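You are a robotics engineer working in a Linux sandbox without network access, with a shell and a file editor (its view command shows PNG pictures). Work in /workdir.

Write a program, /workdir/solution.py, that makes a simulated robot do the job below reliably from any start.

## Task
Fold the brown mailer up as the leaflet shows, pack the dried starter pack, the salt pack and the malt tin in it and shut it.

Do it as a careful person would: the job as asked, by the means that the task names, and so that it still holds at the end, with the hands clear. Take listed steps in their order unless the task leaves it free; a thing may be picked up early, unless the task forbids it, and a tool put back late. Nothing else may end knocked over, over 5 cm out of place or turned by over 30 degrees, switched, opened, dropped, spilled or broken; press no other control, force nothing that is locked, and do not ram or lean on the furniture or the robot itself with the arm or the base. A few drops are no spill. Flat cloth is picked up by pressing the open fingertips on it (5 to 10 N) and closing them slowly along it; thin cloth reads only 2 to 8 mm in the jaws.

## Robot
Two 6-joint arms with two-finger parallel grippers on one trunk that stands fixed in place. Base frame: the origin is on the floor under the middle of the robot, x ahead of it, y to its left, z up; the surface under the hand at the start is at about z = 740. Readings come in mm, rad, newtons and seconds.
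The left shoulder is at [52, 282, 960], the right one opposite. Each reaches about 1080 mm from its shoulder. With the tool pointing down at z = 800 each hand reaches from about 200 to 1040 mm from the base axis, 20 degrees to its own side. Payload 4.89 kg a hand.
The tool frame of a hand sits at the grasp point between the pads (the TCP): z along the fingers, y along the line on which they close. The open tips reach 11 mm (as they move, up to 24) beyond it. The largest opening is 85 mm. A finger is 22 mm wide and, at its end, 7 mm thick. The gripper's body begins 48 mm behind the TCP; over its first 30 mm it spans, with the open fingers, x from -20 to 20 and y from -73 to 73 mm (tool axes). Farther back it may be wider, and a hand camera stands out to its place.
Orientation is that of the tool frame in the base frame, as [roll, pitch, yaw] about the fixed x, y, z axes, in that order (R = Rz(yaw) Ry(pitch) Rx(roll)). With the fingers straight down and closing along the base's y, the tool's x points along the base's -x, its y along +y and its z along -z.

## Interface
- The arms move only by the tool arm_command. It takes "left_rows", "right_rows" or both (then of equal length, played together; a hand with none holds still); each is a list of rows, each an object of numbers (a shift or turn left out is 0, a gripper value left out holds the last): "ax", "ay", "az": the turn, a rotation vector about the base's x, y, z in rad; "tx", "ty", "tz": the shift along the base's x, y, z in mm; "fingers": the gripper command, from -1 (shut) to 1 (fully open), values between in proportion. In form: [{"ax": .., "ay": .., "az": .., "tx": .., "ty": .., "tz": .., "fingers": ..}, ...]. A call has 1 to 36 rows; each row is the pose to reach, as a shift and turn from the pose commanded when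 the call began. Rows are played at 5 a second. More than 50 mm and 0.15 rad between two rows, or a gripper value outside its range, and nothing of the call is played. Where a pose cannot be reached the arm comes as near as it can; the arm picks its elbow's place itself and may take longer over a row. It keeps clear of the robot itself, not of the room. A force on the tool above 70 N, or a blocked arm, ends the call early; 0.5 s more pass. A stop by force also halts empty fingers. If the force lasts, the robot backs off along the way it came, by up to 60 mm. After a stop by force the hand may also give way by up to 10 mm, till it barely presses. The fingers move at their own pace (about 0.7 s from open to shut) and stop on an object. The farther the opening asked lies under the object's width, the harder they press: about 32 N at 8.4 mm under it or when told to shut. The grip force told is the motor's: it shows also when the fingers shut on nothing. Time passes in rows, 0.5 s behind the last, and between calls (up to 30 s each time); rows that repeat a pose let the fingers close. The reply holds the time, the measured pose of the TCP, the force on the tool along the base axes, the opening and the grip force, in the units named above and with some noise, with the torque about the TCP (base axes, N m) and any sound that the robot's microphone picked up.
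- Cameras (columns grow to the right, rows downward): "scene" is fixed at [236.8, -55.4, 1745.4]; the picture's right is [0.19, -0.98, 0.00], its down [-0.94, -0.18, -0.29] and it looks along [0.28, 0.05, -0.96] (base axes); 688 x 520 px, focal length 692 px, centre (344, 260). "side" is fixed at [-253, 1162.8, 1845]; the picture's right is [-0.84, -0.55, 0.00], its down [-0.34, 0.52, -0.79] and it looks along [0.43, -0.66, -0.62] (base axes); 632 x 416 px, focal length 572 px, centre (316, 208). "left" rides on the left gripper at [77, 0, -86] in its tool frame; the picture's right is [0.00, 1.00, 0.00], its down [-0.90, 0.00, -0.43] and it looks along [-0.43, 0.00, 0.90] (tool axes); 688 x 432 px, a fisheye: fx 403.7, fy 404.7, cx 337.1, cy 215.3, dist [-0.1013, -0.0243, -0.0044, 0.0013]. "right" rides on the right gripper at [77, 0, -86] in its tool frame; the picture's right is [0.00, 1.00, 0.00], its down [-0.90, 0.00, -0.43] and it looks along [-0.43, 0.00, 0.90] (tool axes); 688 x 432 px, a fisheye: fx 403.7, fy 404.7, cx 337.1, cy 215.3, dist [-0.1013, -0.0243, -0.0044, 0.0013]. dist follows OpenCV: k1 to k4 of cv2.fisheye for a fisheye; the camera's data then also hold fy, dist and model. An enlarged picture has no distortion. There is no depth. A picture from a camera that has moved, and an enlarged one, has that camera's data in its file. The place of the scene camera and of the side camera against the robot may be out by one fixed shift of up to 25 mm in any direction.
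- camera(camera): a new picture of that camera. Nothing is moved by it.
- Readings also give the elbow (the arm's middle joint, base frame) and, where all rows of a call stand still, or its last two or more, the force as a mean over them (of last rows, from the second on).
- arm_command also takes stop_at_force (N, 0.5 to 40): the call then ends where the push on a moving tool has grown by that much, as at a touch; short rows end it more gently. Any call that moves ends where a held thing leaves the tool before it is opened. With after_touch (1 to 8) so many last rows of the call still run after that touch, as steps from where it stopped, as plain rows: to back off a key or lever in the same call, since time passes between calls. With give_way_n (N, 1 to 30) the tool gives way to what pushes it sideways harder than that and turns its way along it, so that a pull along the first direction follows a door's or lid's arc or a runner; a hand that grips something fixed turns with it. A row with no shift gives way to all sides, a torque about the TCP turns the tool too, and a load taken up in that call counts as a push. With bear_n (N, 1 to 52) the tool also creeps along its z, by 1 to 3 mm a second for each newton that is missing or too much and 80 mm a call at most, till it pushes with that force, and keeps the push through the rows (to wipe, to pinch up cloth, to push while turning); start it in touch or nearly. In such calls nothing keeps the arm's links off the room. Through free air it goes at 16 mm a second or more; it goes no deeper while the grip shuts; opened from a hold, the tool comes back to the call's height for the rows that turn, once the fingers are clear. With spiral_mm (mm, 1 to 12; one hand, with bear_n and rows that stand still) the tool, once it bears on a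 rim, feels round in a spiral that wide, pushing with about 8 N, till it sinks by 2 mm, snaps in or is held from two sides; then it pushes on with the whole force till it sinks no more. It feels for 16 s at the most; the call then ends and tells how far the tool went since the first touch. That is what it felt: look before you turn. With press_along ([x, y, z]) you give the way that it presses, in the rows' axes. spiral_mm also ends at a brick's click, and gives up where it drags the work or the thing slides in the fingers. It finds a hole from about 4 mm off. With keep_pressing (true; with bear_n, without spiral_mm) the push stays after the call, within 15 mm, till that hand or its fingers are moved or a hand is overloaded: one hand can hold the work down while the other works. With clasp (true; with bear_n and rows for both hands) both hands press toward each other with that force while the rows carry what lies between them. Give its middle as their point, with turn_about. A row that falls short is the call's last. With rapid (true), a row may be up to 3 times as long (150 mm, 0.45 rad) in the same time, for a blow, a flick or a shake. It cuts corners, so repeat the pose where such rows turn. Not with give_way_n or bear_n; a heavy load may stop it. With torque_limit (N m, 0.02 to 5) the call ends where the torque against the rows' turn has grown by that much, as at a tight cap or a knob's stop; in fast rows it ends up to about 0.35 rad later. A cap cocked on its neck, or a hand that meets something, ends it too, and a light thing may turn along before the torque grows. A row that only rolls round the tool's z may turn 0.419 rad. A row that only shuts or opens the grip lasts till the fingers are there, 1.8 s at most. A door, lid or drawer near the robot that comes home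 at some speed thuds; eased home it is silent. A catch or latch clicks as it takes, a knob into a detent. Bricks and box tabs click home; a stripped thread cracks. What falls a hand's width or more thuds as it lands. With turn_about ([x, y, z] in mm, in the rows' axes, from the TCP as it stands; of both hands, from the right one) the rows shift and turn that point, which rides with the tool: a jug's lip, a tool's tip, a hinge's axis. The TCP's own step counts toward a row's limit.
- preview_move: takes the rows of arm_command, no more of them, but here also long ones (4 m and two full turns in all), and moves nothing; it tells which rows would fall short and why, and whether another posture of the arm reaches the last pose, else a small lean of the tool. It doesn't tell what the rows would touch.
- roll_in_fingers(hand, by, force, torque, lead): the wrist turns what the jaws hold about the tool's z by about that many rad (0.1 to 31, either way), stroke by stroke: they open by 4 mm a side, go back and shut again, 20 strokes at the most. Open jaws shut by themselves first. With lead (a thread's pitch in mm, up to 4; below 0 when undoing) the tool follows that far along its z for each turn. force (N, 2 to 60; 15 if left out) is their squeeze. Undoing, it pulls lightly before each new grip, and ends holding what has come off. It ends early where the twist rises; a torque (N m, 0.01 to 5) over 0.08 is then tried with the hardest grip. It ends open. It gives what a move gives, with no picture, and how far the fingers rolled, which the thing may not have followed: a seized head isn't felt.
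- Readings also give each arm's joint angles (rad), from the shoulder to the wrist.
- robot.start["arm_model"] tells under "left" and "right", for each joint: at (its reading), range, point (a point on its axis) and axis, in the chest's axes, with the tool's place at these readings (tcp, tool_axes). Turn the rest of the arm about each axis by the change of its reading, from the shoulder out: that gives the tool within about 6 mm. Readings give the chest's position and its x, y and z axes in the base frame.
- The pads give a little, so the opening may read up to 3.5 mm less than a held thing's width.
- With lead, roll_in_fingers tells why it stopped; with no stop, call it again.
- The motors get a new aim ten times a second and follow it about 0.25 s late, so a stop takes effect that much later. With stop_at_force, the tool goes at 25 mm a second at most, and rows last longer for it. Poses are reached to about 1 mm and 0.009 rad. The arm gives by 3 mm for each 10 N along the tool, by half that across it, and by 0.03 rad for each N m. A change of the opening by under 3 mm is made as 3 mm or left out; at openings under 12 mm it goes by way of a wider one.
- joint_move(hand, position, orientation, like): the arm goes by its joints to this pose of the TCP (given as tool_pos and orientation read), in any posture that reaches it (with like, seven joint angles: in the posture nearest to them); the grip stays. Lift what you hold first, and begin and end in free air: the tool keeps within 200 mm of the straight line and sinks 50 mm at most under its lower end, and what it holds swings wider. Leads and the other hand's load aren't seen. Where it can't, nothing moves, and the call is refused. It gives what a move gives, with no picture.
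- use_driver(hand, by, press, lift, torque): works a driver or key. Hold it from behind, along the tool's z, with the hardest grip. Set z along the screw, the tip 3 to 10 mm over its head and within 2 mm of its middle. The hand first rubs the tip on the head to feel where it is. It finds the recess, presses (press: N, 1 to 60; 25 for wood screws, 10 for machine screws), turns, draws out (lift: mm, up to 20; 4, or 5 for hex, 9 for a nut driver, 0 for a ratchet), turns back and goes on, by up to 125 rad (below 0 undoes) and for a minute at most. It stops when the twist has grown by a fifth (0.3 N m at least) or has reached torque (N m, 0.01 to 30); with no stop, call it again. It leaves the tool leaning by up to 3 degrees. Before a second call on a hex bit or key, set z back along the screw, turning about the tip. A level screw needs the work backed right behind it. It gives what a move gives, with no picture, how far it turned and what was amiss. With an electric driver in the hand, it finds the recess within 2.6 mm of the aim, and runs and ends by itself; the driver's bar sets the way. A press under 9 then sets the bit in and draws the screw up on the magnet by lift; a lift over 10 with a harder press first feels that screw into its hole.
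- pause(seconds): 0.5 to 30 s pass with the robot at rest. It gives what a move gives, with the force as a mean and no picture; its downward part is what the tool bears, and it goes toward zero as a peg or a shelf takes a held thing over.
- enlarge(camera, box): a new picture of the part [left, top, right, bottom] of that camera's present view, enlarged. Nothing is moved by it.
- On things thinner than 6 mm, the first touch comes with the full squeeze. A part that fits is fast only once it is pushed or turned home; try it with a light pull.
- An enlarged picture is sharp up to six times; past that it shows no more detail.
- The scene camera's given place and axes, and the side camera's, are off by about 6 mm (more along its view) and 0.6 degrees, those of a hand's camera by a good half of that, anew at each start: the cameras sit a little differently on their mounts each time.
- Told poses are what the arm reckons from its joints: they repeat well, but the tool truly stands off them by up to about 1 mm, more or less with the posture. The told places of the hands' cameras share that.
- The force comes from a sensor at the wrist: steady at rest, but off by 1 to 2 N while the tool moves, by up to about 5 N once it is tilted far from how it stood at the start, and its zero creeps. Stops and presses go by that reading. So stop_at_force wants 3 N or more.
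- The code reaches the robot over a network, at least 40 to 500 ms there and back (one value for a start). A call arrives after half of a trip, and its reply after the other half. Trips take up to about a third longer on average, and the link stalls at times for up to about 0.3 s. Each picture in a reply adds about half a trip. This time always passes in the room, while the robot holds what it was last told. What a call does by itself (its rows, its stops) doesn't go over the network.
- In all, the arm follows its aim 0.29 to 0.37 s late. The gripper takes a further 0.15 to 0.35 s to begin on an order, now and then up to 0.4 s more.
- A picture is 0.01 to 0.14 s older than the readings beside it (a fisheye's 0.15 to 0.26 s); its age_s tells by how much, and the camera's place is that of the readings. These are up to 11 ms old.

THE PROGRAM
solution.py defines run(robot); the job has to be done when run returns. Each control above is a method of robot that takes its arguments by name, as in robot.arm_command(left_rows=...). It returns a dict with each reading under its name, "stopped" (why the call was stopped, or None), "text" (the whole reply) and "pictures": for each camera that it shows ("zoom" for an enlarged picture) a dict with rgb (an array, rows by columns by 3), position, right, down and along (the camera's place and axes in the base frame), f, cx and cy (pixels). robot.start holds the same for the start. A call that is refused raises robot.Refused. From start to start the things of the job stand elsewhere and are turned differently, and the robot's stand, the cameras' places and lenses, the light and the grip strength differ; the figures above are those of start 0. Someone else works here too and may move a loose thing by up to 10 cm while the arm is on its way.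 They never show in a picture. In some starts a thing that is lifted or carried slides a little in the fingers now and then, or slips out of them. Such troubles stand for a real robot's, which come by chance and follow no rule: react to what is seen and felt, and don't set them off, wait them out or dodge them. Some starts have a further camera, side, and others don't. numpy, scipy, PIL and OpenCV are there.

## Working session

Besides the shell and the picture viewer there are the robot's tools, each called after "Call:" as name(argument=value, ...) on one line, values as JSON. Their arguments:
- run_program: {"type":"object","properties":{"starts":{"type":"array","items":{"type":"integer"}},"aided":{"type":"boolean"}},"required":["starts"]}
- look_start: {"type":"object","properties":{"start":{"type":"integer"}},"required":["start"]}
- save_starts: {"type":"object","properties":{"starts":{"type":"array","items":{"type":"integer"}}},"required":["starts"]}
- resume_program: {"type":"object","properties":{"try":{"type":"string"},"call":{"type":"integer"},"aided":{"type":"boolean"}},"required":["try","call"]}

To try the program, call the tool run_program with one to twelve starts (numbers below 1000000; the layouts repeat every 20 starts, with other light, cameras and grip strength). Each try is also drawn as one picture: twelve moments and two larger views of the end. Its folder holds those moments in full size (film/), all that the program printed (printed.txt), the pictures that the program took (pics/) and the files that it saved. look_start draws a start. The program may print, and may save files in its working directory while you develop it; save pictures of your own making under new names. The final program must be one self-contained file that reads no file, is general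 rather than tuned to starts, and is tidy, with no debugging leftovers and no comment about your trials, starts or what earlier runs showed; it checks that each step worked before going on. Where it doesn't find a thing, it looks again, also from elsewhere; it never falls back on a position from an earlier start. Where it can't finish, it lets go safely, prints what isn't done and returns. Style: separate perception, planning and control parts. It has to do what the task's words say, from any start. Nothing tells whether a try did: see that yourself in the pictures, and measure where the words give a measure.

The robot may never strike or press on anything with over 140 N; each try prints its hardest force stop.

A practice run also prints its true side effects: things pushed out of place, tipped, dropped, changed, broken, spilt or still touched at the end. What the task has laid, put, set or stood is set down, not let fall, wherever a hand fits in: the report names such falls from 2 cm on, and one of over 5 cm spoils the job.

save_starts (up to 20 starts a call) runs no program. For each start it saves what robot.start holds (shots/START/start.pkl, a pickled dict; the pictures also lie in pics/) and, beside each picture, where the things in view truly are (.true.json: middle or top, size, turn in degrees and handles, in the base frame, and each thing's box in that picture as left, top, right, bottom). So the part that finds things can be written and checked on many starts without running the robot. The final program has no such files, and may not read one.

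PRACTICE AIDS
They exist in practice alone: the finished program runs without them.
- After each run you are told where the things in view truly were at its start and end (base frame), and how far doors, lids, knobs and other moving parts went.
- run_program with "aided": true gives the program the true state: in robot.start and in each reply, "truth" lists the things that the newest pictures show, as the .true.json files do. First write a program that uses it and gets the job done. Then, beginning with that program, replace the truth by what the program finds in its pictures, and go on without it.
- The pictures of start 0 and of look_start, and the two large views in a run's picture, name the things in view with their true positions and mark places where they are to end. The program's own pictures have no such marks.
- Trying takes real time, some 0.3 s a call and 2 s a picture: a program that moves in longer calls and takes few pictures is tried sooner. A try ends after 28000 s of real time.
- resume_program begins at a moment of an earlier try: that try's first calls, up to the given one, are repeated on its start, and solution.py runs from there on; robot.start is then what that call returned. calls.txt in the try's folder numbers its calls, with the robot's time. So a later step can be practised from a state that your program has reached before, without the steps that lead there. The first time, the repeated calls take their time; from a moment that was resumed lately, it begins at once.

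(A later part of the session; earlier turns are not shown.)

```bash
cd /workdir; cat src/e_skills.py | head -420
```

```text
def panel_point(hinge, out, angle, radius):
    """A point on the outer face of a panel that has swung up by `angle`."""
    return (hinge + UP * CARD / 2 + radius * (out * cos(angle) + UP * sin(angle))
            + CARD / 2 * (out * sin(angle) - UP * cos(angle)))


def finger_at(point, toward, axes, opening, behind=0.0):
    """The tool pose with the tip of the finger on the side `toward` at `point`, `behind` its pad's face."""
    across = unit(axes[:, 1] * (axes[:, 1] @ toward))
    return tip_at(point - across * (opening / 2 + behind), axes, opening)


class Folder:
    """The motions that fold and fill the mailer. Their poses are in the mailer's frame, `box`."""

    def __init__(self, hands):
        self.hands, self.box = hands, None
        self.doing = dict.fromkeys(SIDE, "waiting")
        self.way_out = {}
        self.last_moved = None
        self.taken_from = None

    # --- coming and going ---

    def _placed(self, hand, path):
        if self.doing[hand] not in ("pinching", "pressing"):
            self.doing[hand] = "moving"
        self.last_moved = hand
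        return [(self.box * p[0], p[1]) if isinstance(p, tuple) else self.box * p for p in path]

    def move(self, hand, path, step=48.0):
        self.hands.move(hand, self._placed(hand, path), step)

    def travel(self, hand, path, step=48.0):
        self.hands.travel(hand, self._placed(hand, path), step)

    def here(self, hand):
        return self.box.inverse() * self.hands.aim[hand]

    def swing(self, hand, pose, opening=None):
        self.hands.swing(hand, self._placed(hand, [pose])[0], opening)

    def aside(self, hand):
        """Takes a hand out of the scene camera's view and of the other arm's way."""
        if self.doing[hand] != "aside":
            self.hands.swing(hand, ASIDE[hand])
            self.doing[hand] = "aside"

    def park(self, hand, before=()):
        """Takes a hand to its side of the mailer, where its camera looks at that."""
        if before:
            self.travel(hand, before)
        if self.doing[hand] != "parked":
            self.hands.swing(hand, park_pose(hand, self.box))
            self.doing[hand] = "parked"

    def release(self, hand, opening=32):
        """Lets go of the mailer and draws the hand clear of it."""
        eased = self.box.inverse() * self.hands.pose(hand)
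        if self.doing[hand] == "pinching":
            self.move(hand, [(eased, opening)] * 4)
        elif self.doing[hand] == "pressing" and self.hands.opening(hand) > 20:
            self.move(hand, [(eased, 85)] * 3)
        way = self.way_out.pop(hand, [-eased.axes[:, 2] * far for far in (8, 90)])
        self.doing[hand] = "moving"
        self.travel(hand, [eased.moved(shift) for shift in way])

    def let_go(self, hand):
        if self.doing[hand] not in ("waiting", "aside", "parked"):
            self.release(hand)
        self.park(hand)

    def clear(self):
        """Puts down what is held and takes both hands away, wherever they were stopped."""
        if self.taken_from is not None:
            self.put_back()
        for hand in sorted(SIDE, key=lambda each: (self.doing[each] != "moving", each != self.last_moved)):
            if self.doing[hand] not in ("waiting", "aside", "parked") and self.hands.pose(hand).origin[2] < TABLE + 250:
                self.release(hand, 60)
                here = self.hands.aim[hand]
                self.hands.travel(hand, [here.moved(UP * max(0, TABLE + 240 - here.origin[2]))], within=120)
            self.aside(hand)

    # --- holding ---

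    def hold_down(self, hand, point, axes, opening=0, force=28):
        touch = tip_against(point, -UP, axes, opening)
        self.swing(hand, touch.moved(UP * 70).drawn_back(30), opening)
        self.travel(hand, [touch.moved(UP * 10)], step=30)
        self.doing[hand] = "pressing"
        self.hands.press(hand, self.box * touch, force)

    def hold_side(self, hand):
        s = SIDE[hand]
        self.hold_down(hand, vec(s * 178, 0, CARD), stance(s * U, s * 22), 70, 24)

    def pinch(self, hand):
        """Shuts the fingers on a panel. Where they stall on it askew, they shut again while the hand rises."""
        self.doing[hand] = "pinching"
        here = self.here(hand)
        self.hands.grip(hand, 0)
        for _ in range(2):
            if self.hands.opening(hand) > 4:
                self.move(hand, [(here, 13)] * 3 + [(here.moved(UP * z), 0) for z in (-2, 0, 2, 4, 4, 4)])
        if not 1.2 < self.hands.opening(hand) < 4.6:
            raise Trouble(f"the {hand} hand did not get hold of the card")

    def take_front(self, hand, pinch, angle):
        """Pinches the front wall, which leans out at `angle`. The hand rises with its edge, or it would jam against the table."""
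        out, rise = -V * 18 * cos(angle), UP * WALL * (1 - sin(angle))
        low = pinch.moved(out - rise)
        self.swing(hand, pinch.moved(out).drawn_back(100), 50 + 40 * cos(angle))
        self.travel(hand, [low], step=30)
        self.doing[hand] = "pinching"
        closing = [(low.moved(rise * part), 24 * (1 - part)) for part in np.arange(5) / 4]
        self.move(hand, closing[:1] * 3 + closing + [pinch])
        self.pinch(hand)

    def hold_front(self, hand, angle=86):
        if self.doing[hand] != "pinching":
            s = SIDE[hand]
            self.take_front(hand, wall_pinch(s * 45, s * U, s * 17, 88), angle)
            self.hands.press(hand, self.hands.aim[hand], 5)

    def hold_under_flap(self, hand):
        """Pinches the front wall from the front, as the folded flap and wing bar the way from above."""
        if self.doing[hand] == "pinching":
            return
        s = SIDE[hand]
        pinch, way = wall_pinch(s * 24, s * U, 0, 88), [UP * 36, vec(0, -55, 40), vec(s * 50, -80, 110)]
        self.swing(hand, pinch.moved(way[-1]), 30)
        self.travel(hand, [pinch.moved(shift) for shift in way[1::-1]] + [pinch], step=30)
        self.way_out[hand] = way
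        self.pinch(hand)
        self.hands.press(hand, self.hands.aim[hand], 5)

    def hold_back(self, hand, slack):
        """Pinches the top of the lid and stands the back wall, which leans at `slack`, upright by it.

        The lid is tipped back a little, or the rolling side wall would catch on its wing."""
        s = SIDE[hand]

        def pose(wall, lid):
            crease = vec(s * 45, HALF_DEPTH, CARD / 2) + WALL * vec(0, cos(wall), sin(wall))
            return Frame(crease, turn(U, wall + lid - 90)) * tip_at(vec(0, 0, 93), stance(s * U, s * 10), CARD)

        above = pose(slack, 1).drawn_back(100)
        self.swing(hand, above.moved(vec(s * 60, -110, 0)), 80)
        self.travel(hand, [above, pose(slack, 1)], step=35)
        self.pinch(hand)
        sunk = self.hands.press(hand, self.hands.aim[hand], 5).origin - (self.box * pose(slack, 1)).origin
        self.move(hand, [pose(a, np.interp(a, (slack - 1, 90.5), (1, -2))).moved(UP * sunk[2]) for a in sweep(slack, 90.5, 4)])

    def back_stop(self):
        """Sets the left fingertips behind the box, so that it can't slide away from the other hand."""
        stop = tip_against(vec(0, HALF_DEPTH + CARD / 2, 26), -V, stance(-V, 0, 66))
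        self.park("left")
        self.swing("left", stop.drawn_back(150).moved(UP * 30), 0)
        self.travel("left", [stop.drawn_back(50), stop.moved(V * 6)], step=30)
        self.doing["left"] = "pressing"
        self.way_out["left"] = [V * 8, V * 8 - stop.axes[:, 2] * 150 + UP * 30]
        self.move("left", [stop.moved(-V)])

    def carry(self, hand, route):
        """Slides the mailer, which this hand pinches, through the frames of a route."""
        if route:
            pinch = self.here(hand)
            self.hands.move(hand, [frame * pinch.moved(UP * 2) for frame in [self.box, *route]] + [route[-1] * pinch], step=25)
            self.box = route[-1]

    # --- front and back wall ---

    def drag(self, distance):
        """Draws the flat blank away from the robot under the right fingertips, which slip a little."""
        way = U @ self.box.axes
        self.hold_down("right", BLANK_MIDDLE + way * 40 + UP * CARD, self.box.axes.T @ stance(-V), 0, 32)
        self.move("right", [self.here("right").moved(way * distance * 1.15)], step=12)

    def prise_front_wall(self, hand, u, squeeze):
        """Presses the fingertips against the flat wall's edge, carries it up by friction, then pushes it on."""
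        hinge = vec(u, -HALF_DEPTH, 0)
        pose = lambda a, r: tip_against(panel_point(hinge, -V, a, r), V, PRISING)
        beside = pose(0, WALL + 7)
        self.swing(hand, beside.moved(UP * 110), 0)
        self.travel(hand, [beside.moved(UP * 10)], step=30)
        free = self.hands.force(hand) @ self.box.axes[:, 1]
        down = self.box.inverse() * self.hands.press(hand, self.box * beside, 2.0)
        advance = 9.0
        while True:
            self.move(hand, [down.moved(V * advance)] * 2, step=4)
            missing = squeeze + self.hands.force(hand) @ self.box.axes[:, 1] - free
            if missing < 2:
                break
            advance += min(missing / 3.0, 4.0)
            if advance > 28:
                raise Trouble("the front wall's edge was not felt")
        interference = squeeze / 3.5
        hinge = hinge + V * (advance - 7 - interference)
        path = [pose(a, WALL - interference) for a in np.r_[sweep(3, 24, 3), sweep(29, 44, 5)]]
        self.move(hand, path + [pose(42, WALL), pose(36, WALL + 6), pose(12, WALL + 8)])
        low = lambda a: pose(a, WALL).moved(-UP * np.interp(a, (4, 24, 90), (0, 18, 13)))
        self.move(hand, [low(a) for a in sweep(8, 88, 8)] + [pose(a, 48) for a in sweep(96, 115, 8)])
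        back = [pose(a, 48) for a in sweep(115, 90, 13)] + [low(a) for a in (76, 60, 44)]
        self.travel(hand, back + [low(44).moved(vec(0, -15, 90))])

    def slide(self, hand, side, route, angle):
        """Takes the blank by its half-raised front wall and slides it along a route."""
        self.take_front(hand, slide_pinch(side), angle)
        recoil = Frame(V * 11, np.eye(3))  # let go, the wall springs back and pushes the blank off the fingers
        self.carry(hand, route[:-1] + [route[-1] * recoil.inverse()])
        self.release(hand, 72)
        self.box = route[-1]

    def fold_front_wall(self, angle, top):
        """Bends the front wall far over, as it springs back a good part of the way."""
        pose = lambda a: wall_pinch(45, U, 17, a)
        self.hold_front("right", angle)
        sunk = UP * (self.here("right").origin[2] - pose(88).origin[2])
        self.move("right", [pose(a).moved(sunk) for a in sweep(88, top, 6)])
        self.hands.wait(20)
        self.move("right", [pose(a).moved(sunk) for a in sweep(top, 88, 8)])

    def scoop(self, hand, point, axes, pivot, heel, pitch):
        """Slides the shut fingers under a flat panel while the other hand tips the mailer up by its front wall."""
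        holder, under = OTHER[hand], tip_at(point, axes)
        outside = under.moved(-unit(axes[:, 2] * vec(1, 1, 0)) * 60)
        level, about = self.here(holder), vec(SIDE[holder] * pivot, -HALF_DEPTH, 0)
        spin = turn(V, SIDE[holder] * heel) @ turn(U, pitch)
        self.move(holder, [Frame(about + spin @ (level.origin - about), spin @ level.axes)], step=15)
        try:
            self.swing(hand, outside.moved(UP * 60), 0)
            self.travel(hand, [outside, under], step=40)
        finally:
            self.move(holder, [level], step=15)

    def fold_back_wall(self, top):
        """Swings back wall, lid and flap up together, and far over."""
        hinge = vec(-54, HALF_DEPTH, 0)
        axes = lambda a: turn(UP, -np.interp(a, (75, 140), (12, 55))) @ stance(U, -60)
        pose = lambda a: tip_against(panel_point(hinge, V, a, 184), -V * sin(a) + UP * cos(a), axes(a))
        self.hold_front("right")
        self.scoop("left", vec(-54, 238, 13), axes(0), 200, 15, 16)
        self.release("right", 44)
        self.hold_down("right", vec(8, 2, CARD), stance(0.4 * U - V, 22, -16))
        self.move("left", [pose(a) for a in np.r_[sweep(12, 96, 7), sweep(84, 36, 12)]])
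        self.release("right")
        self.hold_side("right")
        self.move("left", [pose(a) for a in sweep(44, top, 8)])
        self.hands.wait(20)
        back = [pose(a) for a in sweep(top, 60, 13)]
        self.park("left", back + [back[-1].moved(vec(-150, 0, 20))])
        self.let_go("right")

    # --- ears and wings ---

    def _fold_in(self, hand, hinge, end, radius, lean, lean_back, top, slack):
        """Swings an ear or wing round its upright crease; `end` is 1 at the back and -1 at the front.

        The hand leans no more than it must, since that brings the wrist down toward the things on the table."""
        s, foot, spin = SIDE[hand], vec(0, end * HALF_DEPTH, CARD / 2), turn(U, -end * slack)
        wall = Frame(foot - spin @ foot, spin)

        def pose(a):
            along, push = vec(s * cos(a), -end * sin(a), 0), vec(-s * sin(a), -end * cos(a), 0)
            axes = turn(UP, s * end * np.interp(a, (0, 50, 120), (8, 0, -lean_back))) @ stance(-V, s * lean)
            return wall * tip_against(hinge + radius * along - push * CARD / 2, push, axes)

        self.travel(hand, [(pose(-28).drawn_back(80).moved(UP * 15), 0), pose(-28).drawn_back(35), pose(-28)])
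        self.move(hand, [pose(a) for a in sweep(-15, top, 14)])
        self.hands.wait(3)
        self.park(hand, [pose(a) for a in sweep(top, 55, 22)] + [pose(55).drawn_back(18)])

    def fold_ear(self, hand, end):
        hinge = vec(SIDE[hand] * EAR_HINGE, end * HALF_DEPTH, 22)
        lean, lean_back, slack = (58, 24, 8) if end > 0 else (46, 12, 2)
        self._fold_in(hand, hinge, end, 37, lean, lean_back, 160, slack)

    def fold_wing(self, hand, top):
        self._fold_in(hand, vec(SIDE[hand] * WING_HINGE, HALF_DEPTH + 2, 104), 1, 39, 55, 18, top, 0)

    # --- side walls ---

    def raise_side(self, hand):
        s = SIDE[hand]
        hinge, out = vec(s * HALF_LENGTH, -26, 0), s * U
        axes = lambda a: turn(UP, np.interp(a, (20, 70), (28 if hand == "right" else 0, 0))) @ stance(-out, s * 47)
        pose = lambda a: tip_against(panel_point(hinge, out, a, 104), -out * sin(a) + UP * cos(a), axes(a))
        self.scoop(hand, hinge + out * 104 + UP * 13, axes(0), 120, 12, 4)
        self.move(hand, [pose(a) for a in sweep(18, 98, 10)] + [pose(98)] * 3)
        self.park(hand, [pose(a) for a in sweep(98, 50, 16)] + [pose(50).moved(out * 80)])

    def roll(self, hand, raised, bent):
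        """Stands the outer wall up and rolls the inner one over the ears, from the angles at which they rest."""
        s, gap = SIDE[hand], 52.0

        def pose(outer, top):
            """The inner fingertip on the inner wall; it keeps its place there, as sliding would curl the finger."""
            way = lambda a: vec(s * cos(a), 0, sin(a))
            touch = (vec(s * HALF_LENGTH, -4, CARD / 2) + WALL * way(outer) + 7 * way(outer + min(top, 90))
                     + 37 * way(outer + top) + CARD / 2 * way(outer + top - 90))
            axes = stance(-V, s * np.interp(outer + top, (90, 180, 244), (32, 22, 0)), -10)
            return finger_at(touch, -s * U, axes, gap, np.interp(outer + top, (130, 190), (PAD_THICKNESS, 0)))

        start = pose(raised - 11, bent)
        self.travel(hand, [(start.moved(vec(s * 55, 0, 40)), gap), start.moved(vec(s * 40, 0, 0))])
        path = [pose(a, bent) for a in sweep(raised, 90, 8)] + [pose(90, a) for a in sweep(bent + 10, 154, 8)]
        free = self.hands.force(hand)
        self.move(hand, path, step=9)
        if np.linalg.norm(self.hands.force(hand) - free) > 14:
            raise Trouble(f"the {hand} inner wall jammed")
        self.doing[hand] = "pinching"

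    def seat(self, hand):
        """Squeezes the doubled wall and works it down until its tab clicks into the slot."""
        pinch = tip_at(vec(SIDE[hand] * 90, -4, 24), stance(-V, 0, -10), 10)
        clicks = self.hands.clicks
        for depth in (15, 18, 21):
            self.move(hand, [(pinch, 0)] * 12)
            for _ in range(2):
                if self.hands.opening(hand) > 11.5:
                    self.hands.grip(hand, 26)
                    self.hands.grip(hand, 0)
            self.move(hand, [pinch.moved(-UP * depth)] * 2, step=3)
            loose = [(pinch.moved(-UP * 4), 14)] * 6 + [(pinch.moved(-UP * 4), 10.7)] * 6
            self.move(hand, loose + [pinch.moved(-UP * 9)] * 3 + [(pinch.moved(-UP * 4), 26)] * 4)
            if self.hands.clicks > clicks:
                self.move(hand, [(pinch, 0)] * 6)
                return
        raise Trouble(f"the {hand} tab did not click into its slot")

    # --- packing, with the right hand ---

    def hover(self, pose):
        self.swing("right", self.box.inverse() * pose, 85)
        self.hands.wait(0.5)

    def holds(self, width):
        return abs(self.hands.opening("right") - width) < 3.6

    def pick(self, grasp, width):
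        """Takes a thing across its width; `grasp` is the tool's pose in the base frame."""
        self.hands.swing("right", grasp.moved(UP * 40), width + 22)
        if self.hands.play({"right": [grasp]}, stop_at_force=12):
            raise Trouble("something was in the fingers' way")
        self.hands.grip("right", width - 6)
        if not self.holds(width):
            self.hands.grip("right", width + 22)
            raise Trouble("the thing was not where the fingers closed")
        self.taken_from = grasp
        self.hands.travel("right", [grasp.moved(UP * 45)], step=30)

    def put_back(self):
        grasp, self.taken_from = self.taken_from, None
        here = self.hands.aim["right"]
        self.hands.travel("right", [here.moved(UP * max(0, TABLE + 110 - here.origin[2]))])
        self.hands.swing("right", grasp.moved(UP * 60))
        self.hands.play({"right": [grasp]}, stop_at_force=6)
        self.hands.grip("right", self.hands.opening("right") + 20)

    def put(self, down, width):
        """Carries the held thing over the right wall and sets it down with the tool at `down`."""
        beside = Frame(vec(215, -15, down.origin[2] + 42), down.axes)
        self.swing("right", beside)
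        for path in ([beside.moved(vec(-45, 0, 40)), down.moved(vec(0, -5, 80))], [down.moved(UP * 26)], []):
            if not self.holds(width):
                self.taken_from = None
                raise Trouble("the thing slipped out of the fingers")
            if path:
                self.travel("right", path, step=35)
        self.hands.play({"right": [self.box * down] * 2}, stop_at_force=6)
        self.hands.grip("right", width + 5)
        self.taken_from = None
        self.move("right", [down.moved(UP * 26)], step=15)

    def shove(self, first, last, axes):
        """Pushes a thing's face along the floor of the box with the shut fingers."""
        way = unit(last - first)
        pose = lambda p: tip_against(p + UP * 15, way, axes)
        self.move("right", [(self.here("right"), 0)] * 4 + [pose(first - way * 8).moved(UP * 22), pose(first - way * 8)], step=15)
        self.move("right", [pose(last)] * 2, step=6)
        self.move("right", [pose(last - way * 6), pose(last - way * 6).moved(UP * 24)], step=15)

    def leave_box(self):
        up = self.here("right").moved(vec(0, -8, 60))
        self.park("right", [up, up.moved(vec(150, -30, 20))])

    # --- the lid ---

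    def fold_flap(self):
        """Creases the flap only so far that it still springs against the front wall and holds the lid."""
        crease, gap = vec(-62, HALF_DEPTH + 2, CARD / 2 + WALL + LID), 9.0
        pose = lambda a: tip_at(crease + turn(U, a) @ vec(0, 0, 33), turn(U, a) @ np.column_stack([UP, -V, U]), gap)
        self.travel("left", [(Frame(vec(-230, 0, 190), stance(-V, -60)), 40), pose(0).drawn_back(110), pose(0)])
        self.hands.grip("left", gap)
        self.move("left", [pose(a) for a in np.r_[sweep(0, 112, 8), sweep(112, 48, 8)]])
        self.hands.grip("left", 34)
        self.park("left", [pose(48).drawn_back(110)])

    def tuck_in(self):
        """Brings the lid down with the flap bent so far that it passes behind the front wall."""
        hinge, gap = vec(10, HALF_DEPTH, CARD / 2 + WALL), 44.0

        def pose(lid, flap):
            """The front finger's tip on the flap while the rear finger's lies on the lid."""
            lid_axes, flap_axes = turn(U, lid), turn(U, lid + flap)
            crease = hinge + lid_axes @ vec(0, 0, LID)
            on_flap = crease + flap_axes @ vec(0, CARD / 2, 32)
            inward, down = lid_axes @ V, lid_axes @ -UP
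            depth = CARD / 2 - (on_flap - crease) @ inward
            on_lid = on_flap + inward * depth + down * np.sqrt(gap ** 2 - depth ** 2)
            across = unit(on_lid - on_flap)
            return tip_at((on_lid + on_flap) / 2, np.column_stack([U, -across, np.cross(U, -across)]), gap)

        above = lambda v, z: finger_at(hinge + vec(0, v, z), -V, stance(U), gap)
        self.swing("right", above(-177, 195), gap)
        self.travel("right", [above(-15, 175)])
        free = self.hands.force("right")[2]
        self.move("right", [above(-15, 140), above(-18, 125), above(-30, 113), above(-45, 95), pose(32, 108), pose(40, 114)], step=12)
```

```bash
cd /workdir; sed -n 420,440p src/e_skills.py; cat src/f_job.py
```

```text
        self.move("right", [above(-15, 140), above(-18, 125), above(-30, 113), above(-45, 95), pose(32, 108), pose(40, 114)], step=12)
        for bend in (117, 125, 133):
            self.move("right", [pose(46, bend), pose(51, bend)], step=8)
            self.move("right", [pose(a, bend - 0.3 * (a - 56)) for a in sweep(54, 66, 2)] + [pose(66, bend - 3)] * 2)
            if self.hands.force("right")[2] - free < 7:
                break
        else:
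            raise Trouble("the flap did not go in")
        self.move("right", [on_lid(66.5, *each) for each in zip(np.linspace(-21, -6, 9), np.linspace(48, 80, 9))])

    def press_lid(self, first):
        """Presses the lid shut from the angle `first` with one finger, and holds it so for a while."""
        self.move("right", [on_lid(first)] * 2 + [on_lid(a) for a in sweep(first + 3, 94, 3)])
        self.hands.wait(10)
        self.park("right", [(on_lid(94)[0].moved(UP * z), 85) for z in (3, 8, 80)])


def on_lid(angle, lean=-6, opening=80):
    """The tool pose, with its opening, in which the rear fingertip lies on the lid."""
    point = vec(10, HALF_DEPTH, CARD / 2 + WALL) + turn(U, angle) @ vec(0, CARD / 2, 58)
    return finger_at(point, V, stance(U, 0, lean), opening), opening

# ======================================================================================
# The job: each step is done, looked at and, if need be, done again
# ======================================================================================

# For each thing: the hand's lean, the grip's place along it and below its top, where in the box it is
# set down, and how far it is then pushed toward its side wall to leave room for the last one.
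PACKING = {
    "malt tin": dict(lean=20, along=0, depth=11, u=22, v=21, push=31),
    "dried starter pack": dict(lean=7, along=0, depth=11, u=-22, v=-2, push=-28),
    "salt pack": dict(lean=6, along=-11, depth=9, u=5, v=2, push=0),
}
TRIES = 3


class Job:
    def __init__(self, robot):
        self.hands, self.eyes = Hands(robot), Eyes(robot)
        self.folder, self.planner = Folder(self.hands), Planner(self.hands.arms)
        self.places = {}
        self.station = None
        self.steps = [
            ("finding the blank and the things", self.survey),
            ("raising the front and back walls", self.fold_walls),
            ("folding in the ears", self.fold_ears),
            ("raising the outer side walls", self.raise_sides),
            ("locking the side walls", self.lock_sides),
            ("packing the three things", self.pack_all),
            ("folding the lid's flap and wings", self.fold_lid),
            ("shutting the lid", self.shut),
        ]

    def do(self):
        while self.steps:
            self.steps[0][1]()
            self.steps.pop(0)
        self.folder.clear()

    # --- looking and trying again ---

    @property
    def box(self):
        return self.folder.box

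    def angle(self, crease):
        return self.eyes.tracker.angle(crease)

    def shape(self):
        return mailer_faces(self.eyes.tracker.state[Tracker.ANGLES])[::2]

    def look(self, *creases):
        cameras = [hand for hand in SIDE if self.folder.doing[hand] == "parked"]
        self.folder.box = self.eyes.measure_mailer(self.box, cameras, creases)

    def look_afresh(self, *creases):
        """Clears the hands away and finds the mailer again, wherever it now lies."""
        self.folder.clear()
        try:
            self.look(*creases)
        except Trouble:
            self.folder.box = self.eyes.seek_mailer()
            self.look(*creases)

    def attempt(self, action, done, creases=()):
        """Repeats an action, which is told the number of its try, until it is seen to be done."""
        for count in range(TRIES):
            try:
                action(count)
                if done():
                    return
                self.look_afresh(*creases)
                if done():
                    return
                reason = "it did not come out as it should"
            except Trouble as trouble:
                reason = str(trouble)
                self.look_afresh(*creases)
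            print(f"{self.steps[0][0]}: {reason}")
        raise Trouble(reason)

    def fold(self, action, *wanted):
        """Attempts an action after which each crease of the (crease, usual angle, least angle) given has to stand."""
        creases = [crease for crease, _, _ in wanted]
        done = lambda: all(self.angle(crease) >= least for crease, _, least in wanted)

        def act(count):
            action(count)
            for crease, usual, _ in wanted:
                self.eyes.tracker.expect(crease, usual, 5.0)
            self.look(*creases)

        self.attempt(act, done, creases)

    def hold(self, hand, under_flap=False):
        """Has this hand hold the mailer at its station by the front wall, and the other one wait beside it."""
        folder = self.folder
        folder.let_go(OTHER[hand])
        if folder.doing[hand] != "pinching":
            folder.let_go(hand)
            self.look("front")
            if under_flap:
                folder.hold_under_flap(hand)
            else:
                folder.hold_front(hand, self.angle("front"))
            self.eyes.tracker.expect("front", 88, 2.0)
            self.look()
        route = self.planner.route(self.box, self.station, self.shape())
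        if route:
            folder.aside(OTHER[hand])
            folder.carry(hand, route)
            folder.park(OTHER[hand])
            self.look()

    def choose_station(self, stage):
        self.station = self.planner.station(stage, self.box, self.shape())

    # --- the steps ---

    def survey(self):
        for count in range(TRIES):
            try:
                return self.gauge()
            except Trouble as trouble:
                reason = str(trouble)
                print(f"{self.steps[0][0]}: {reason}")
        raise Trouble(reason)

    def gauge(self):
        """Looks at the blank with all cameras, to learn how these sit, and maps the table."""
        eyes, folder = self.eyes, self.folder
        eyes.tracker = Tracker()
        folder.clear()
        folder.box = rough = eyes.seek_mailer()
        first = True
        for hand in SIDE:
            for pose in self.planner.viewpoints(hand, rough):
                folder.swing(hand, rough.inverse() * pose)
                self.hands.wait(0.5)
                eyes.gauge_hand(hand, rough, first)
                first = False
            folder.aside(hand)
        again = eyes.seek_mailer()
        if first or np.linalg.norm(again.origin - rough.origin) > 9 or abs(wrap(again.yaw - rough.yaw)) > 4:
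            raise Trouble("the blank was moved")
        eyes.gauge_scene(again)
        folder.box = eyes.tracker.frame
        self.map_table()

    def map_table(self):
        """With both hands aside: where the things lie and where the table is free."""
        views = [self.eyes.view(camera) for camera in CAMERAS]
        self.places = {name: self.eyes.seek_thing(name) for name in self.places or THINGS}
        things = [each[0].world(thing_outline(name, 0)) for name, each in self.places.items() if each]
        self.planner.table = TableMap(views, self.eyes.tracker.outlines(), things)

    def fold_walls(self):
        folder = self.folder

        def prise(count):
            for _ in range(3):
                overhang = self.planner.overhang(self.box.world(PRISING_SPOT))
                if overhang > 0:
                    folder.drag(overhang + 8)
                    self.look_afresh()
            planned = self.box
            lifter, u, axes = self.planner.prise(planned)
            folder.hold_down(OTHER[lifter], HOLDING_SPOT, axes, 0, 42 + 3 * count)
            self.look()
            if np.linalg.norm(self.box.origin - planned.origin) > 15:
                raise Trouble("the blank was moved")
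            folder.prise_front_wall(lifter, u, 19 + 2 * count)
            folder.clear()

        def slide(count):
            self.map_table()
            self.choose_station("walls")
            for _ in range(3):
                if not self.at_station():
                    route = self.planner.route(self.box, self.station, self.shape())
                    folder.slide(*self.planner.slide(self.box, route), self.angle("front"))
                    self.look_afresh("front")

        def front(count):
            folder.let_go("left")
            folder.fold_front_wall(self.angle("front"), 142 + 4 * count)

        def back(count):
            folder.fold_back_wall(145 + 5 * count)

        self.fold(prise, ("front", 58, 35))
        self.attempt(slide, self.at_station, ["front"])
        self.fold(front, ("front", 88, 70))
        self.fold(back, ("back", 78, 62), ("front", 84, 66))

    def at_station(self):
        return np.linalg.norm(self.box.origin - self.station.origin) < 25 and abs(wrap(self.box.yaw - self.station.yaw)) < 6

    def fold_ears(self):
        self.choose_station("sides")
        for hand in SIDE:
            def ears(count):
                self.hold(OTHER[hand])
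                self.folder.fold_ear(hand, 1)
                self.folder.fold_ear(hand, -1)

            self.fold(ears, (f"{hand} back ear", 88, 60), (f"{hand} front ear", 88, 60))

    def raise_sides(self):
        for hand in ("right", "left"):
            def side(count):
                self.hold(OTHER[hand])
                self.folder.raise_side(hand)

            self.fold(side, (f"{hand} outer", 45, 28))

    def lock_sides(self):
        folder, tracker = self.folder, self.eyes.tracker
        for hand in ("right", "left"):
            creases = [f"{hand} {name}" for name in ("outer", "top", "inner")]

            def lock(count):
                folder.let_go(hand)
                if folder.doing[OTHER[hand]] != "pinching":
                    folder.let_go(OTHER[hand])
                    self.look("back")
                    folder.hold_back(OTHER[hand], min(self.angle("back"), 90))
                    tracker.expect("back", 90, 2.0)
                    self.look()
                bent = self.angle(creases[1]) + self.angle(creases[2])
                folder.roll(hand, self.angle(creases[0]), bent if bent > 20 else 0)
                folder.seat(hand)
                folder.let_go(OTHER[hand])
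                for crease in [*creases, "front", "back", f"{hand} front ear", f"{hand} back ear"]:
                    tracker.expect(crease, 90, 2.0)

            if hand == "right":
                folder.let_go("right")
            self.fold(lock, *zip(creases, (90, 89, 91), (80, 60, 60)))
            tracker.locked |= {*creases, "front", "back"}
        folder.let_go("left")

    def pack_all(self):
        for name in PACKING:
            self.pack(name, **PACKING[name])
        self.places = {}

    def find_thing(self, name, grip):
        """The thing's exact place, from close by; where it isn't as last seen, the whole table is searched."""
        def from_above(places):
            for place in places:
                for _ in range(3):
                    self.folder.hover(self.planner.grasp(name, place, grip).moved(UP * 100))
                    near, place = place, self.eyes.measure_thing(name, place, "right")
                    if place is None:
                        break
                    if np.linalg.norm(place.origin - near.origin) < 25:
                        return place
            return None

        place = from_above(self.places[name][:1])
        if place is None:
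            self.folder.clear()
            self.eyes.view("scene")
            seen = [self.eyes.measure_thing(name, each, "scene") for each in self.eyes.seek_thing(name)]
            seen = [each for each in seen if each]
            if not seen:
                raise Trouble(f"the {name} was not found")
            place = from_above(seen) or seen[0]
        self.places[name] = [place]
        return place

    def pack(self, name, lean, along, depth, u, v, push):
        folder, width, axes = self.folder, THINGS[name][0], stance(-V, 0, -lean)
        grip = tip_at(vec(0, along, THING_HEIGHT - depth), axes, width)
        inside = lambda: self.eyes.sees_inside(name, self.box)

        def stow(count):
            if count and inside():
                return
            folder.pick(self.planner.grasp(name, self.find_thing(name, grip), grip), width)
            self.look()
            folder.put(grip.moved(vec(u, v, CARD)), width)
            if push:
                face = vec(u - np.sign(push) * width / 2, v + along, 0)
                folder.shove(face, face + U * push, axes)
            folder.leave_box()

        self.attempt(stow, inside)

    def fold_lid(self):
        folder = self.folder
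        folder.clear()
        self.planner.table = TableMap([self.eyes.view(camera) for camera in CAMERAS], self.eyes.tracker.outlines(), [])
        self.choose_station("lid")

        def flap(count):
            self.hold("right")
            folder.fold_flap()

        self.fold(flap, ("flap", 46, 25))
        for hand in SIDE:
            def wing(count):
                self.hold(OTHER[hand], under_flap=True)
                folder.fold_wing(hand, 166 + 5 * count)

            self.fold(wing, (f"{hand} wing", 93, 84))

    def shut(self):
        folder = self.folder
        self.station = Frame.level(*self.station.origin, 0)

        def close(count):
            if self.angle("lid") < 20:
                if not self.at_station():
                    self.hold("left", under_flap=True)
                    folder.clear()
                    self.look()
                folder.back_stop()
                self.look()
                folder.tuck_in()
                folder.press_lid(66.5)
            elif self.angle("flap") > 80 and self.angle("lid") > 60:
                folder.swing("right", on_lid(self.angle("lid"))[0].moved(UP * 60), 80)
                folder.press_lid(self.angle("lid") - 6)
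            else:
                raise Trouble("the flap lies outside the front wall")
            folder.let_go("left")

        self.fold(close, ("lid", 91, 85), ("flap", 88, 75))


def run(robot):
    job = Job(robot)
    try:
        job.do()
        print("The mailer is folded, packed and shut.")
    except (Trouble, robot.Refused) as trouble:
        print(f"Stopped: {trouble}. Not done: {'; '.join(name for name, _ in job.steps) or 'clearing the hands'}.")
        try:
            job.folder.clear()
        except (Trouble, robot.Refused) as trouble:
            print(f"The hands could not be taken clear: {trouble}.")
```

```bash
cd /workdir; cat src/c_arms.py src/c_plan.py src/d_control.py
```

```text
# ======================================================================================
# Planning: what the arms can reach, where the mailer is to lie and how it gets there
# ======================================================================================

HAND_CAPSULES = [((0, 0, 18), (0, 0, -10), 13), ((0, -14, -25), (0, 14, -25), 19), ((0, -46, -65), (0, 46, -65), 22),
                 ((0, 0, -105), (0, 0, -150), 41), ((-38, 0, -95), (-38, 0, -112), 22), ((40, 0, -122), (81, 0, -101), 12),
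                 ((81, 0, -101), (82, 0, -103), 23)]
MAST = (vec((-100, 0, 800)), vec((-50, 0, 1750)), vec(70))
OWN_GAP, ARM_GAP = 22.0, 45.0
KNUCKLES = np.array(list(product((-20, 20), (-73, 73), [-48])), float)


def meets_deck(pose):
    """Whether the gripper comes too near the deck on which the arms stand."""
    x, _, z = pose.world(KNUCKLES).T
    return np.any((x < ROBOT_FRONT) & (z < TABLE + 135))


def gaps(first, second):
    """The clearance between each capsule (end, end, radius) of one set and each of another."""
    (a, b, r), (c, d, s) = first, second
    points = a[:, None] + (b - a)[:, None] * np.linspace(0, 1, 12)[:, None]
    offsets, along = points[:, :, None] - c, d - c
    part = np.clip(np.sum(offsets * along, -1) / np.sum(along * along, -1), 0, 1)
    return np.linalg.norm(offsets - part[..., None] * along, axis=-1).min(1) - r[:, None] - s


class Arm:
    """The kinematics of one arm, from the robot's own description of it."""

    JOINTS = [0, 1, 3, 4, 5, 6]

    def __init__(self, start, hand):
        model = {key: np.array(value, float) for key, value in start["arm_model"][hand].items()}
        chest = Frame(start["chest position"], np.transpose(start["chest axes"]))
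        self.rest, self.limits = model["at"][self.JOINTS], model["range"][self.JOINTS]
        self.points = chest.world(model["point"][self.JOINTS])
        self.axes = np.array([unit(chest.axes @ axis) for axis in model["axis"][self.JOINTS]])
        self.tool = chest * Frame(model["tcp"], Rotation.from_matrix(model["tool_axes"].T).as_matrix())

    def forward(self, joints):
        """The tool's pose, and a point and the direction of each joint's axis."""
        spins = Rotation.from_rotvec(self.axes * (joints - self.rest)[:, None]).as_matrix()
        link, points, axes = Frame(np.zeros(3), np.eye(3)), [], []
        for point, axis, spin in zip(self.points, self.axes, spins):
            points.append(link.world(point))
            axes.append(link.axes @ axis)
            link = link * Frame(point - spin @ point, spin)
        return link * self.tool, np.array(points), np.array(axes)

    def _refine(self, pose, joints):
        for _ in range(25):
            tool, points, axes = self.forward(joints)
            miss = np.r_[pose.origin - tool.origin, 300 * Rotation.from_matrix(pose.axes @ tool.axes.T).as_rotvec()]
            if np.linalg.norm(miss) < 0.5:
                return joints
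            rates = np.c_[np.cross(axes, tool.origin - points), 300 * axes].T
            change = np.linalg.solve(rates.T @ rates + 60 * np.eye(6), rates.T @ miss)
            joints = joints + change * min(1, 0.4 / np.abs(change).max())
        return None

    def solve(self, pose, near=None):
        """Joint angles for the pose, going on from `near` or else in the resting posture; None if out of reach."""
        if near is None:
            upright = Rotation.align_vectors([self.tool.axes[:, 2]], [pose.axes[:, 2]])[0].as_matrix()
            joints = self._refine(Frame(pose.origin, upright.T @ self.tool.axes), self.rest)
            joints = None if joints is None else self._refine(pose, joints)
            if joints is not None:
                joints[5] = wrap(joints[5], 2 * np.pi)
        else:
            joints = self._refine(pose, near)
        if joints is None or np.any(np.abs(joints - self.limits.mean(1)) > np.ptp(self.limits, axis=1) / 2 - 0.05):
            return None
        return joints

    def follow(self, poses, joints=None, other_arm=None):
        """Joint angles along a path, for as far as the arm can keep to it."""
        result = []
        for pose in poses:
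            joints = self.solve(pose, joints)
            if joints is None or meets_deck(pose):
                break
            capsules = self.capsules(joints)
            if self.own_gap(capsules) < OWN_GAP or other_arm and gaps(capsules, other_arm).min() < ARM_GAP:
                break
            result.append(joints)
        return result

    def transit(self, joints, first, last):
        """Poses on the way to `last`: round the arm's own foot, and rolling whichever way round the wrist allows."""
        parts = np.arange(13) / 12
        points = first.origin + (last.origin - first.origin) * parts[:, None]
        outward = (points - self.points[0]) * (1, 1, 0)
        spans = np.linalg.norm(outward, axis=1)
        for roll, bulge in product((0, 360, -360), (0, 90)):
            wanted = np.interp(parts, (0, 1), spans[[0, -1]]) + bulge * sin(180 * parts)
            detour = np.maximum(np.minimum(wanted, 430) - spans, 0)
            path = [Frame(point, blend(first.axes, last.axes, part) @ turn(UP, roll * part))
                    for point, part in zip(points + outward * (detour / spans)[:, None], parts)][1:]
            if len(self.follow(path, joints)) == len(path):
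                return path if roll or detour.max() > 10 else [last]
        return [last]

    def capsules(self, joints):
        tool, (base, shoulder, elbow, wrist, roll, flange), axes = self.forward(joints)
        side, along = unit(shoulder - base), tool.axes[:, 2]
        upper = elbow + side * ((shoulder - elbow) @ side)
        parts = [(base - UP * 120, base + UP * 20, 62), (base, shoulder + side * 15, 60), (shoulder, upper, 55),
                 (upper + side * 15, elbow, 58), (elbow, wrist, 42), (wrist - side * 10, roll, 42),
                 (roll + (roll - flange) * 0.15, flange, 42), (flange - along * 115, flange - along * 5, 40)]
        parts += [(tool.world(a), tool.world(b), r) for a, b, r in HAND_CAPSULES]
        return tuple(np.array(each, float) for each in zip(*parts))

    def own_gap(self, capsules):
        """How near the wrist and hand come to the arm's own foot and upper arm, and the elbow to the camera's mast."""
        return min(gaps([each[:3] for each in capsules], [each[6:] for each in capsules]).min(), gaps(capsules, MAST).min())


ASIDE = {"left": Frame((200, 770, TABLE + 300), stance(V - 0.5 * U, -12, 24)),
         "right": Frame((430, -660, TABLE + 300), stance(-V - 0.3 * U))}


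def park_pose(hand, box):
    s = SIDE[hand]
    return Frame.level(*box.origin, -90) * tip_at(vec(s * 250, -10, 180), stance(s * U - 0.3 * V, s * 36))


def wall_pinch(u, camera, lean, angle):
    """The tool pose that pinches the front wall when that stands at `angle`."""
    foot, spin = vec(0, -HALF_DEPTH, CARD / 2), turn(U, 90 - angle)
    return Frame(foot - spin @ foot, spin) * tip_at(vec(u, -HALF_DEPTH, 36), stance(camera, lean), CARD)


def slide_pinch(side):
    return wall_pinch(side * 28, side * U, 0, 86)


def patch(u_first, u_last, v_first, v_last):
    return np.array([(u_first, v_first, 0), (u_last, v_first, 0), (u_last, v_last, 0), (u_first, v_last, 0)], float)


BLANK_MIDDLE = vec(0, 77, 0)
PRISING, PRISING_SPOT, HOLDING_SPOT = stance(-V, 0, 3), vec(0, -131, 0), vec(0, 20, CARD)

# For each stage: the area in which both arms reach all round the mailer, and the room that the hands need there.
STATIONS = {
    "walls": ([(316, 130), (316, 250), (420, 320), (480, 320), (480, 110), (340, 110)], [patch(-220, 30, 200, 300)]),
    "sides": ([(433, 275), (450, 330), (500, 330), (500, 275)],
              [patch(-245, 245, -100, 130), patch(-290, 290, -36, -16), patch(-380, 380, -40, -10), patch(-150, 150, 0, 160)]),
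    "lid": ([(415, 180), (415, 240), (450, 260), (500, 250), (500, 180)], [patch(-160, 160, -130, 150)]),
}


class Planner:
    """Chooses poses and routes from the arms' reach and the map of the table."""

    def __init__(self, arms):
        self.arms, self.table = arms, None

    def viewpoints(self, hand, box):
        """Poses from which this hand's camera sees the whole blank, from two sides."""
        middle, arm = box.world(BLANK_MIDDLE), self.arms[hand]
        home = unit((arm.points[0] - middle) * (1, 1, 0))
        poses = [Frame(middle + 30 * home + 67 * way + UP * 310, stance(way)) for way in (turn(UP, a) @ home for a in (-75, 75))]
        return [pose for pose in poses if arm.follow([pose])]

    def _room_behind(self, capsules):
        """How far an arm keeps from the leaflet, which leans away from it."""
        ends, radii = np.vstack(capsules[:2]), np.tile(capsules[2], 2)
        return np.min(self.table.back + np.minimum(0.4 * (ends[:, 2] - TABLE), 150) - ends[:, 0] - radii)

    def overhang(self, point):
        """How much too near the table's edge this point is for a fingertip to stand there."""
        column = np.clip(int(self.table.cells(point)[0]), 0, self.table.edge.shape[1] - 1)
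        return self.table.edge[0, column] + 18 - point[0]

    def prise(self, box):
        """Which hand lifts the front wall, where along its edge, and how the other hand leans as it holds the base."""
        options = []
        for lifter, u in product(SIDE, (28, -28, 60, -60)):
            arm, holder = self.arms[lifter], self.arms[OTHER[lifter]]
            path = [box * tip_at(PRISING_SPOT + (u, v, z), PRISING) for v, z in ((0, 110), (0, 0), (91, 45))]
            lifting = [arm.capsules(joints) for joints in arm.follow(path)]
            if len(lifting) < len(path) or self.overhang(path[1].origin) > 0:
                continue
            for azimuth, side in product(range(10, 180, 20), (1, -1)):
                lean = vec(cos(azimuth), sin(azimuth), 0)
                axes = turn(np.cross(UP, lean), 30) @ stance(side * lean)
                reached = holder.follow([box * tip_at(HOLDING_SPOT + UP * z, axes) for z in (90, 0)])
                if len(reached) == 2:
                    holding = holder.capsules(reached[-1])
                    apart = min(gaps(holding, each).min() for each in lifting)
                    behind = min(map(self._room_behind, [holding, *lifting]))
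                    options.append((min(apart, 65) + 2 * min(behind, 15) - abs(u) / 10 + side, lifter, u, axes))
        if not options:
            raise Trouble("the blank is out of reach")
        return max(options, key=lambda option: option[0])[1:]

    def _costs(self, outlines, yaw, pivot):
        """For each cell of the map, how bad it is to have the mailer's point `pivot` there."""
        table, spin = self.table, turn(UP, yaw)
        shapes = [((each - pivot) @ spin.T)[:, 1::-1] / table.CELL for each in outlines]
        half = int(np.abs(np.vstack(shapes)).max()) + 1
        room = cv2.erode(table.clearance, paint([each + half for each in shapes], (2 * half + 1,) * 2), borderType=cv2.BORDER_REPLICATE)
        support = table.SPOTS[..., 0] - (spin @ pivot)[0] - table.edge
        return (np.maximum(24 - room, 0) ** 2 + np.maximum(80 - support, 0) ** 2) / 50

    def _strain(self, points):
        """How awkward it is for the better placed arm to reach down to these points."""
        left, right = self.arms["left"], self.arms["right"]
        away = lambda point: np.linalg.norm((points - point)[..., :2], axis=-1)
        shoulder = left.forward(left.solve(ASIDE["left"]))[1][1]
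        with_right = np.max([np.abs(away(right.points[0]) - 580) - 280, 225 - away(shoulder)], 0)
        by_deck = np.maximum(ROBOT_FRONT + 85 - points[..., 0], 0)
        return np.maximum(np.minimum(with_right, 345 - away(left.points[0])), by_deck) ** 2 / 10

    def station(self, stage, box, outlines):
        """Where the mailer is to lie for a stage of the work."""
        (corners, room), spots = STATIONS[stage], self.table.SPOTS
        costs = np.linalg.norm(spots[..., :2] - np.mean(corners, 0), axis=-1) / 200
        costs += 2 * self._costs(outlines, -90, np.zeros(3)) + sum(self._costs([each], -90, np.zeros(3)) for each in room)
        costs[paint([self.table.cells(np.insert(corners, 2, 0, axis=1))], costs.shape) == 0] = np.inf
        return Frame.level(*spots.reshape(-1, 3)[np.argmin(costs)], -90)

    def route(self, box, goal, outlines):
        """Frames through which the mailer slides and turns to the goal, keeping off all else and on the table."""
        if np.linalg.norm(goal.origin - box.origin) < 12 and abs(wrap(goal.yaw - box.yaw)) < 3:
            return []
        outlines = outlines + [patch(-90, 90, -125, 0)]
        corners = np.vstack(outlines)
        pivot = vec(0, (corners[:, 1].min() + corners[:, 1].max()) / 2, 0)
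        yaws, part = np.arange(0, 360, 10), np.s_[10:-20:2, 50:-30:2]
        spots = self.table.SPOTS[part]
        costs = 1 + np.array([self._costs(outlines, yaw, pivot)[part] + self._strain(spots + turn(UP, yaw) @ (-V * HALF_DEPTH - pivot))
                              for yaw in yaws])
        nodes = np.arange(costs.size).reshape(costs.shape)
        links = []
        for k, i, j in product((0, 1), (-1, 0, 1), (-1, 0, 1)):
            here = nodes[:, 1:-1, 1:-1].ravel()
            there = np.roll(nodes, (k, i, j), (0, 1, 2))[:, 1:-1, 1:-1].ravel()
            if (k, i, j) > (0, 0, 0):
                links.append((np.linalg.norm((2 * k, i, j)) * (costs.flat[here] + costs.flat[there]), here, there))
        lengths, heres, theres = map(np.concatenate, zip(*links))

        def node(frame):
            nearest = np.argmin(np.linalg.norm(spots - frame.world(pivot), axis=-1))
            return nodes[int(round(frame.yaw / 10)) % len(yaws)].flat[nearest]

        graph = sparse.csr_matrix((lengths, (heres, theres)), (costs.size,) * 2)
        onward = dijkstra(graph, directed=False, indices=node(goal), return_predecessors=True)[1]
        frames, at = [], onward[node(box)]
        while at >= 0 and at != node(goal):
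            k, i, j = np.unravel_index(at, costs.shape)
            frames.append(Frame.level(*(spots[i, j] - turn(UP, yaws[k]) @ pivot), yaws[k]))
            at = onward[at]
        return frames + [goal]

    def slide(self, box, route):
        """The hand and side of the wall that take the blank farthest along a route, and that part of the route."""
        options = []
        for hand, side in product(("right", "left"), (1, -1)):
            pinch = slide_pinch(side)
            idle = self.arms[OTHER[hand]]
            path = [box * pinch.moved(UP * 100)] + [frame * pinch for frame in [box, *route]]
            reached = self.arms[hand].follow(path, other_arm=idle.capsules(idle.solve(ASIDE[OTHER[hand]])))
            options.append((hand, side, route[:max(0, len(reached) - 2)]))
        hand, side, part = max(options, key=lambda option: len(option[2]))
        if not part:
            raise Trouble("neither hand can slide the blank")
        return hand, side, part

    def grasp(self, name, thing, grip):
        """Of the ways to take a thing with the tool at `grip` in its frame, the handiest for the right arm."""
        arm, options = self.arms["right"], []
        for spin in range(0, 360, 180 if THINGS[name][1] else 30):
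            pose = thing * Frame.level(0, 0, 0, spin) * grip
            reached = arm.follow([pose.moved(UP * 110), pose])
            if len(reached) == 2:
                cramp = max(0, 50 - arm.own_gap(arm.capsules(reached[-1])))
                options.append((abs(wrap(thing.yaw + spin + 90)) + 8 * cramp, pose))
        if not options:
            raise Trouble(f"the {name} is out of reach")
        return min(options, key=lambda option: option[0])[1]

# ======================================================================================
# Control: moving the two hands
# ======================================================================================

class Hands:
    """Turns paths of tool poses into the robot's rows and keeps the latest readings."""

    def __init__(self, robot):
        self.robot, self.reply = robot, robot.start
        self.arms = {hand: Arm(robot.start, hand) for hand in SIDE}
        self.aim = {hand: self.pose(hand) for hand in SIDE}
        self.clicks = 0

    def pose(self, hand):
        axes = Rotation.from_euler("xyz", self.reply[hand + "_orientation"]).as_matrix()
        return Frame(self.reply[hand + "_tool_pos"], axes)

    def force(self, hand):
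        return np.array(self.reply[hand + "_force"], float)

    def opening(self, hand):
        return float(self.reply[hand + "_gripper_width"])

    def wait(self, seconds):
        self.reply = self.robot.pause(seconds=seconds)

    def _steps(self, hand, path, step):
        """Cuts a path of poses, or (pose, opening) pairs, into steps that one row can make."""
        here, steps = self.aim[hand], []
        for stop in path:
            there, opening = stop if isinstance(stop, tuple) else (stop, None)
            shift = there.origin - here.origin
            spin = Rotation.from_matrix(there.axes @ here.axes.T).as_rotvec()
            count = max(1, int(np.ceil(max(np.linalg.norm(shift) / step, np.linalg.norm(spin) / 0.145) - 1e-6)))
            for part in np.arange(1, count + 1) / count:
                axes = Rotation.from_rotvec(spin * part).as_matrix() @ here.axes
                steps.append((Frame(here.origin + shift * part, axes), opening))
            here = there
        return steps

    def _row(self, hand, pose, opening):
        start = self.aim[hand]
        spin = Rotation.from_matrix(pose.axes @ start.axes.T).as_rotvec()
        row = dict(zip(("tx", "ty", "tz", "ax", "ay", "az"), map(float, np.r_[pose.origin - start.origin, spin])))
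        if opening is not None:
            row["fingers"] = float(np.clip(opening / 42.5 - 1, -1, 1))
        return row

    def play(self, paths, step=48.0, **options):
        """Moves the hands along their paths together; returns why it stopped early, or None."""
        steps = {hand: self._steps(hand, path, step) for hand, path in paths.items()}
        first, count = 0, max(map(len, steps.values()))
        while first < count:
            part = {hand: [each[min(i, len(each) - 1)] for i in range(first, min(first + 36, count))]
                    for hand, each in steps.items()}
            rows = {hand + "_rows": [self._row(hand, *each) for each in part[hand]] for hand in part}
            self.reply = self.robot.arm_command(**rows, **options)
            self.clicks += "click" in self.reply["text"]
            stopped = self.reply["stopped"]
            if not stopped:
                self.aim.update({hand: part[hand][-1][0] for hand in part})
                first += 36
                continue
            self.aim = {hand: self.pose(hand) for hand in SIDE}
            if "left the tool" not in stopped:
                return stopped
            first += int(re.search(r"row (\d+)", stopped).group(1)) - 1
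            rest = {hand: each[min(first, len(each) - 1):] for hand, each in steps.items()}
            return self.play(rest, step, **options)
        return None

    def move(self, hand, path, step=48.0):
        stopped = self.play({hand: path}, step)
        if stopped:
            raise Trouble(f"the {hand} hand was stopped: {stopped}")

    def travel(self, hand, path, step=48.0, within=8.0):
        """A move that ends in free air, where the reading of the pose can be taken as the aim."""
        self.move(hand, path, step)
        miss = np.linalg.norm(self.pose(hand).origin - self.aim[hand].origin)
        self.aim[hand] = self.pose(hand)
        if miss > within:
            raise Trouble(f"the {hand} hand fell {miss:.0f} mm short")

    def swing(self, hand, pose, opening=None):
        """Travels straight to a pose, the wrist turning the way round that its joints allow."""
        path = self.arms[hand].transit(np.array(self.reply[hand + "_joint angles"])[Arm.JOINTS], self.aim[hand], pose)
        self.travel(hand, [(each, opening) for each in path])

    def press(self, hand, touch, force):
        """Goes down past the pose `touch`, where the hand meets something, until it bears `force`."""
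        along = touch.axes[:, 2]
        give = -0.18 * UP - 0.13 * along * along[2]  # mm for each N; the arm is softer along the tool
        free = self.force(hand)[2]
        pose = touch.moved(give * force)
        self.move(hand, [touch.moved(UP * 2), pose], step=12)
        for _ in range(3):
            missing = force - (self.force(hand)[2] - free)
            if abs(missing) < max(1.2, 0.2 * force):
                break
            pose = pose.moved(give * missing)
            self.move(hand, [pose])
        return pose

    def grip(self, hand, opening):
        self.move(hand, [(self.aim[hand], opening)] * 6)
        return self.opening(hand)
```

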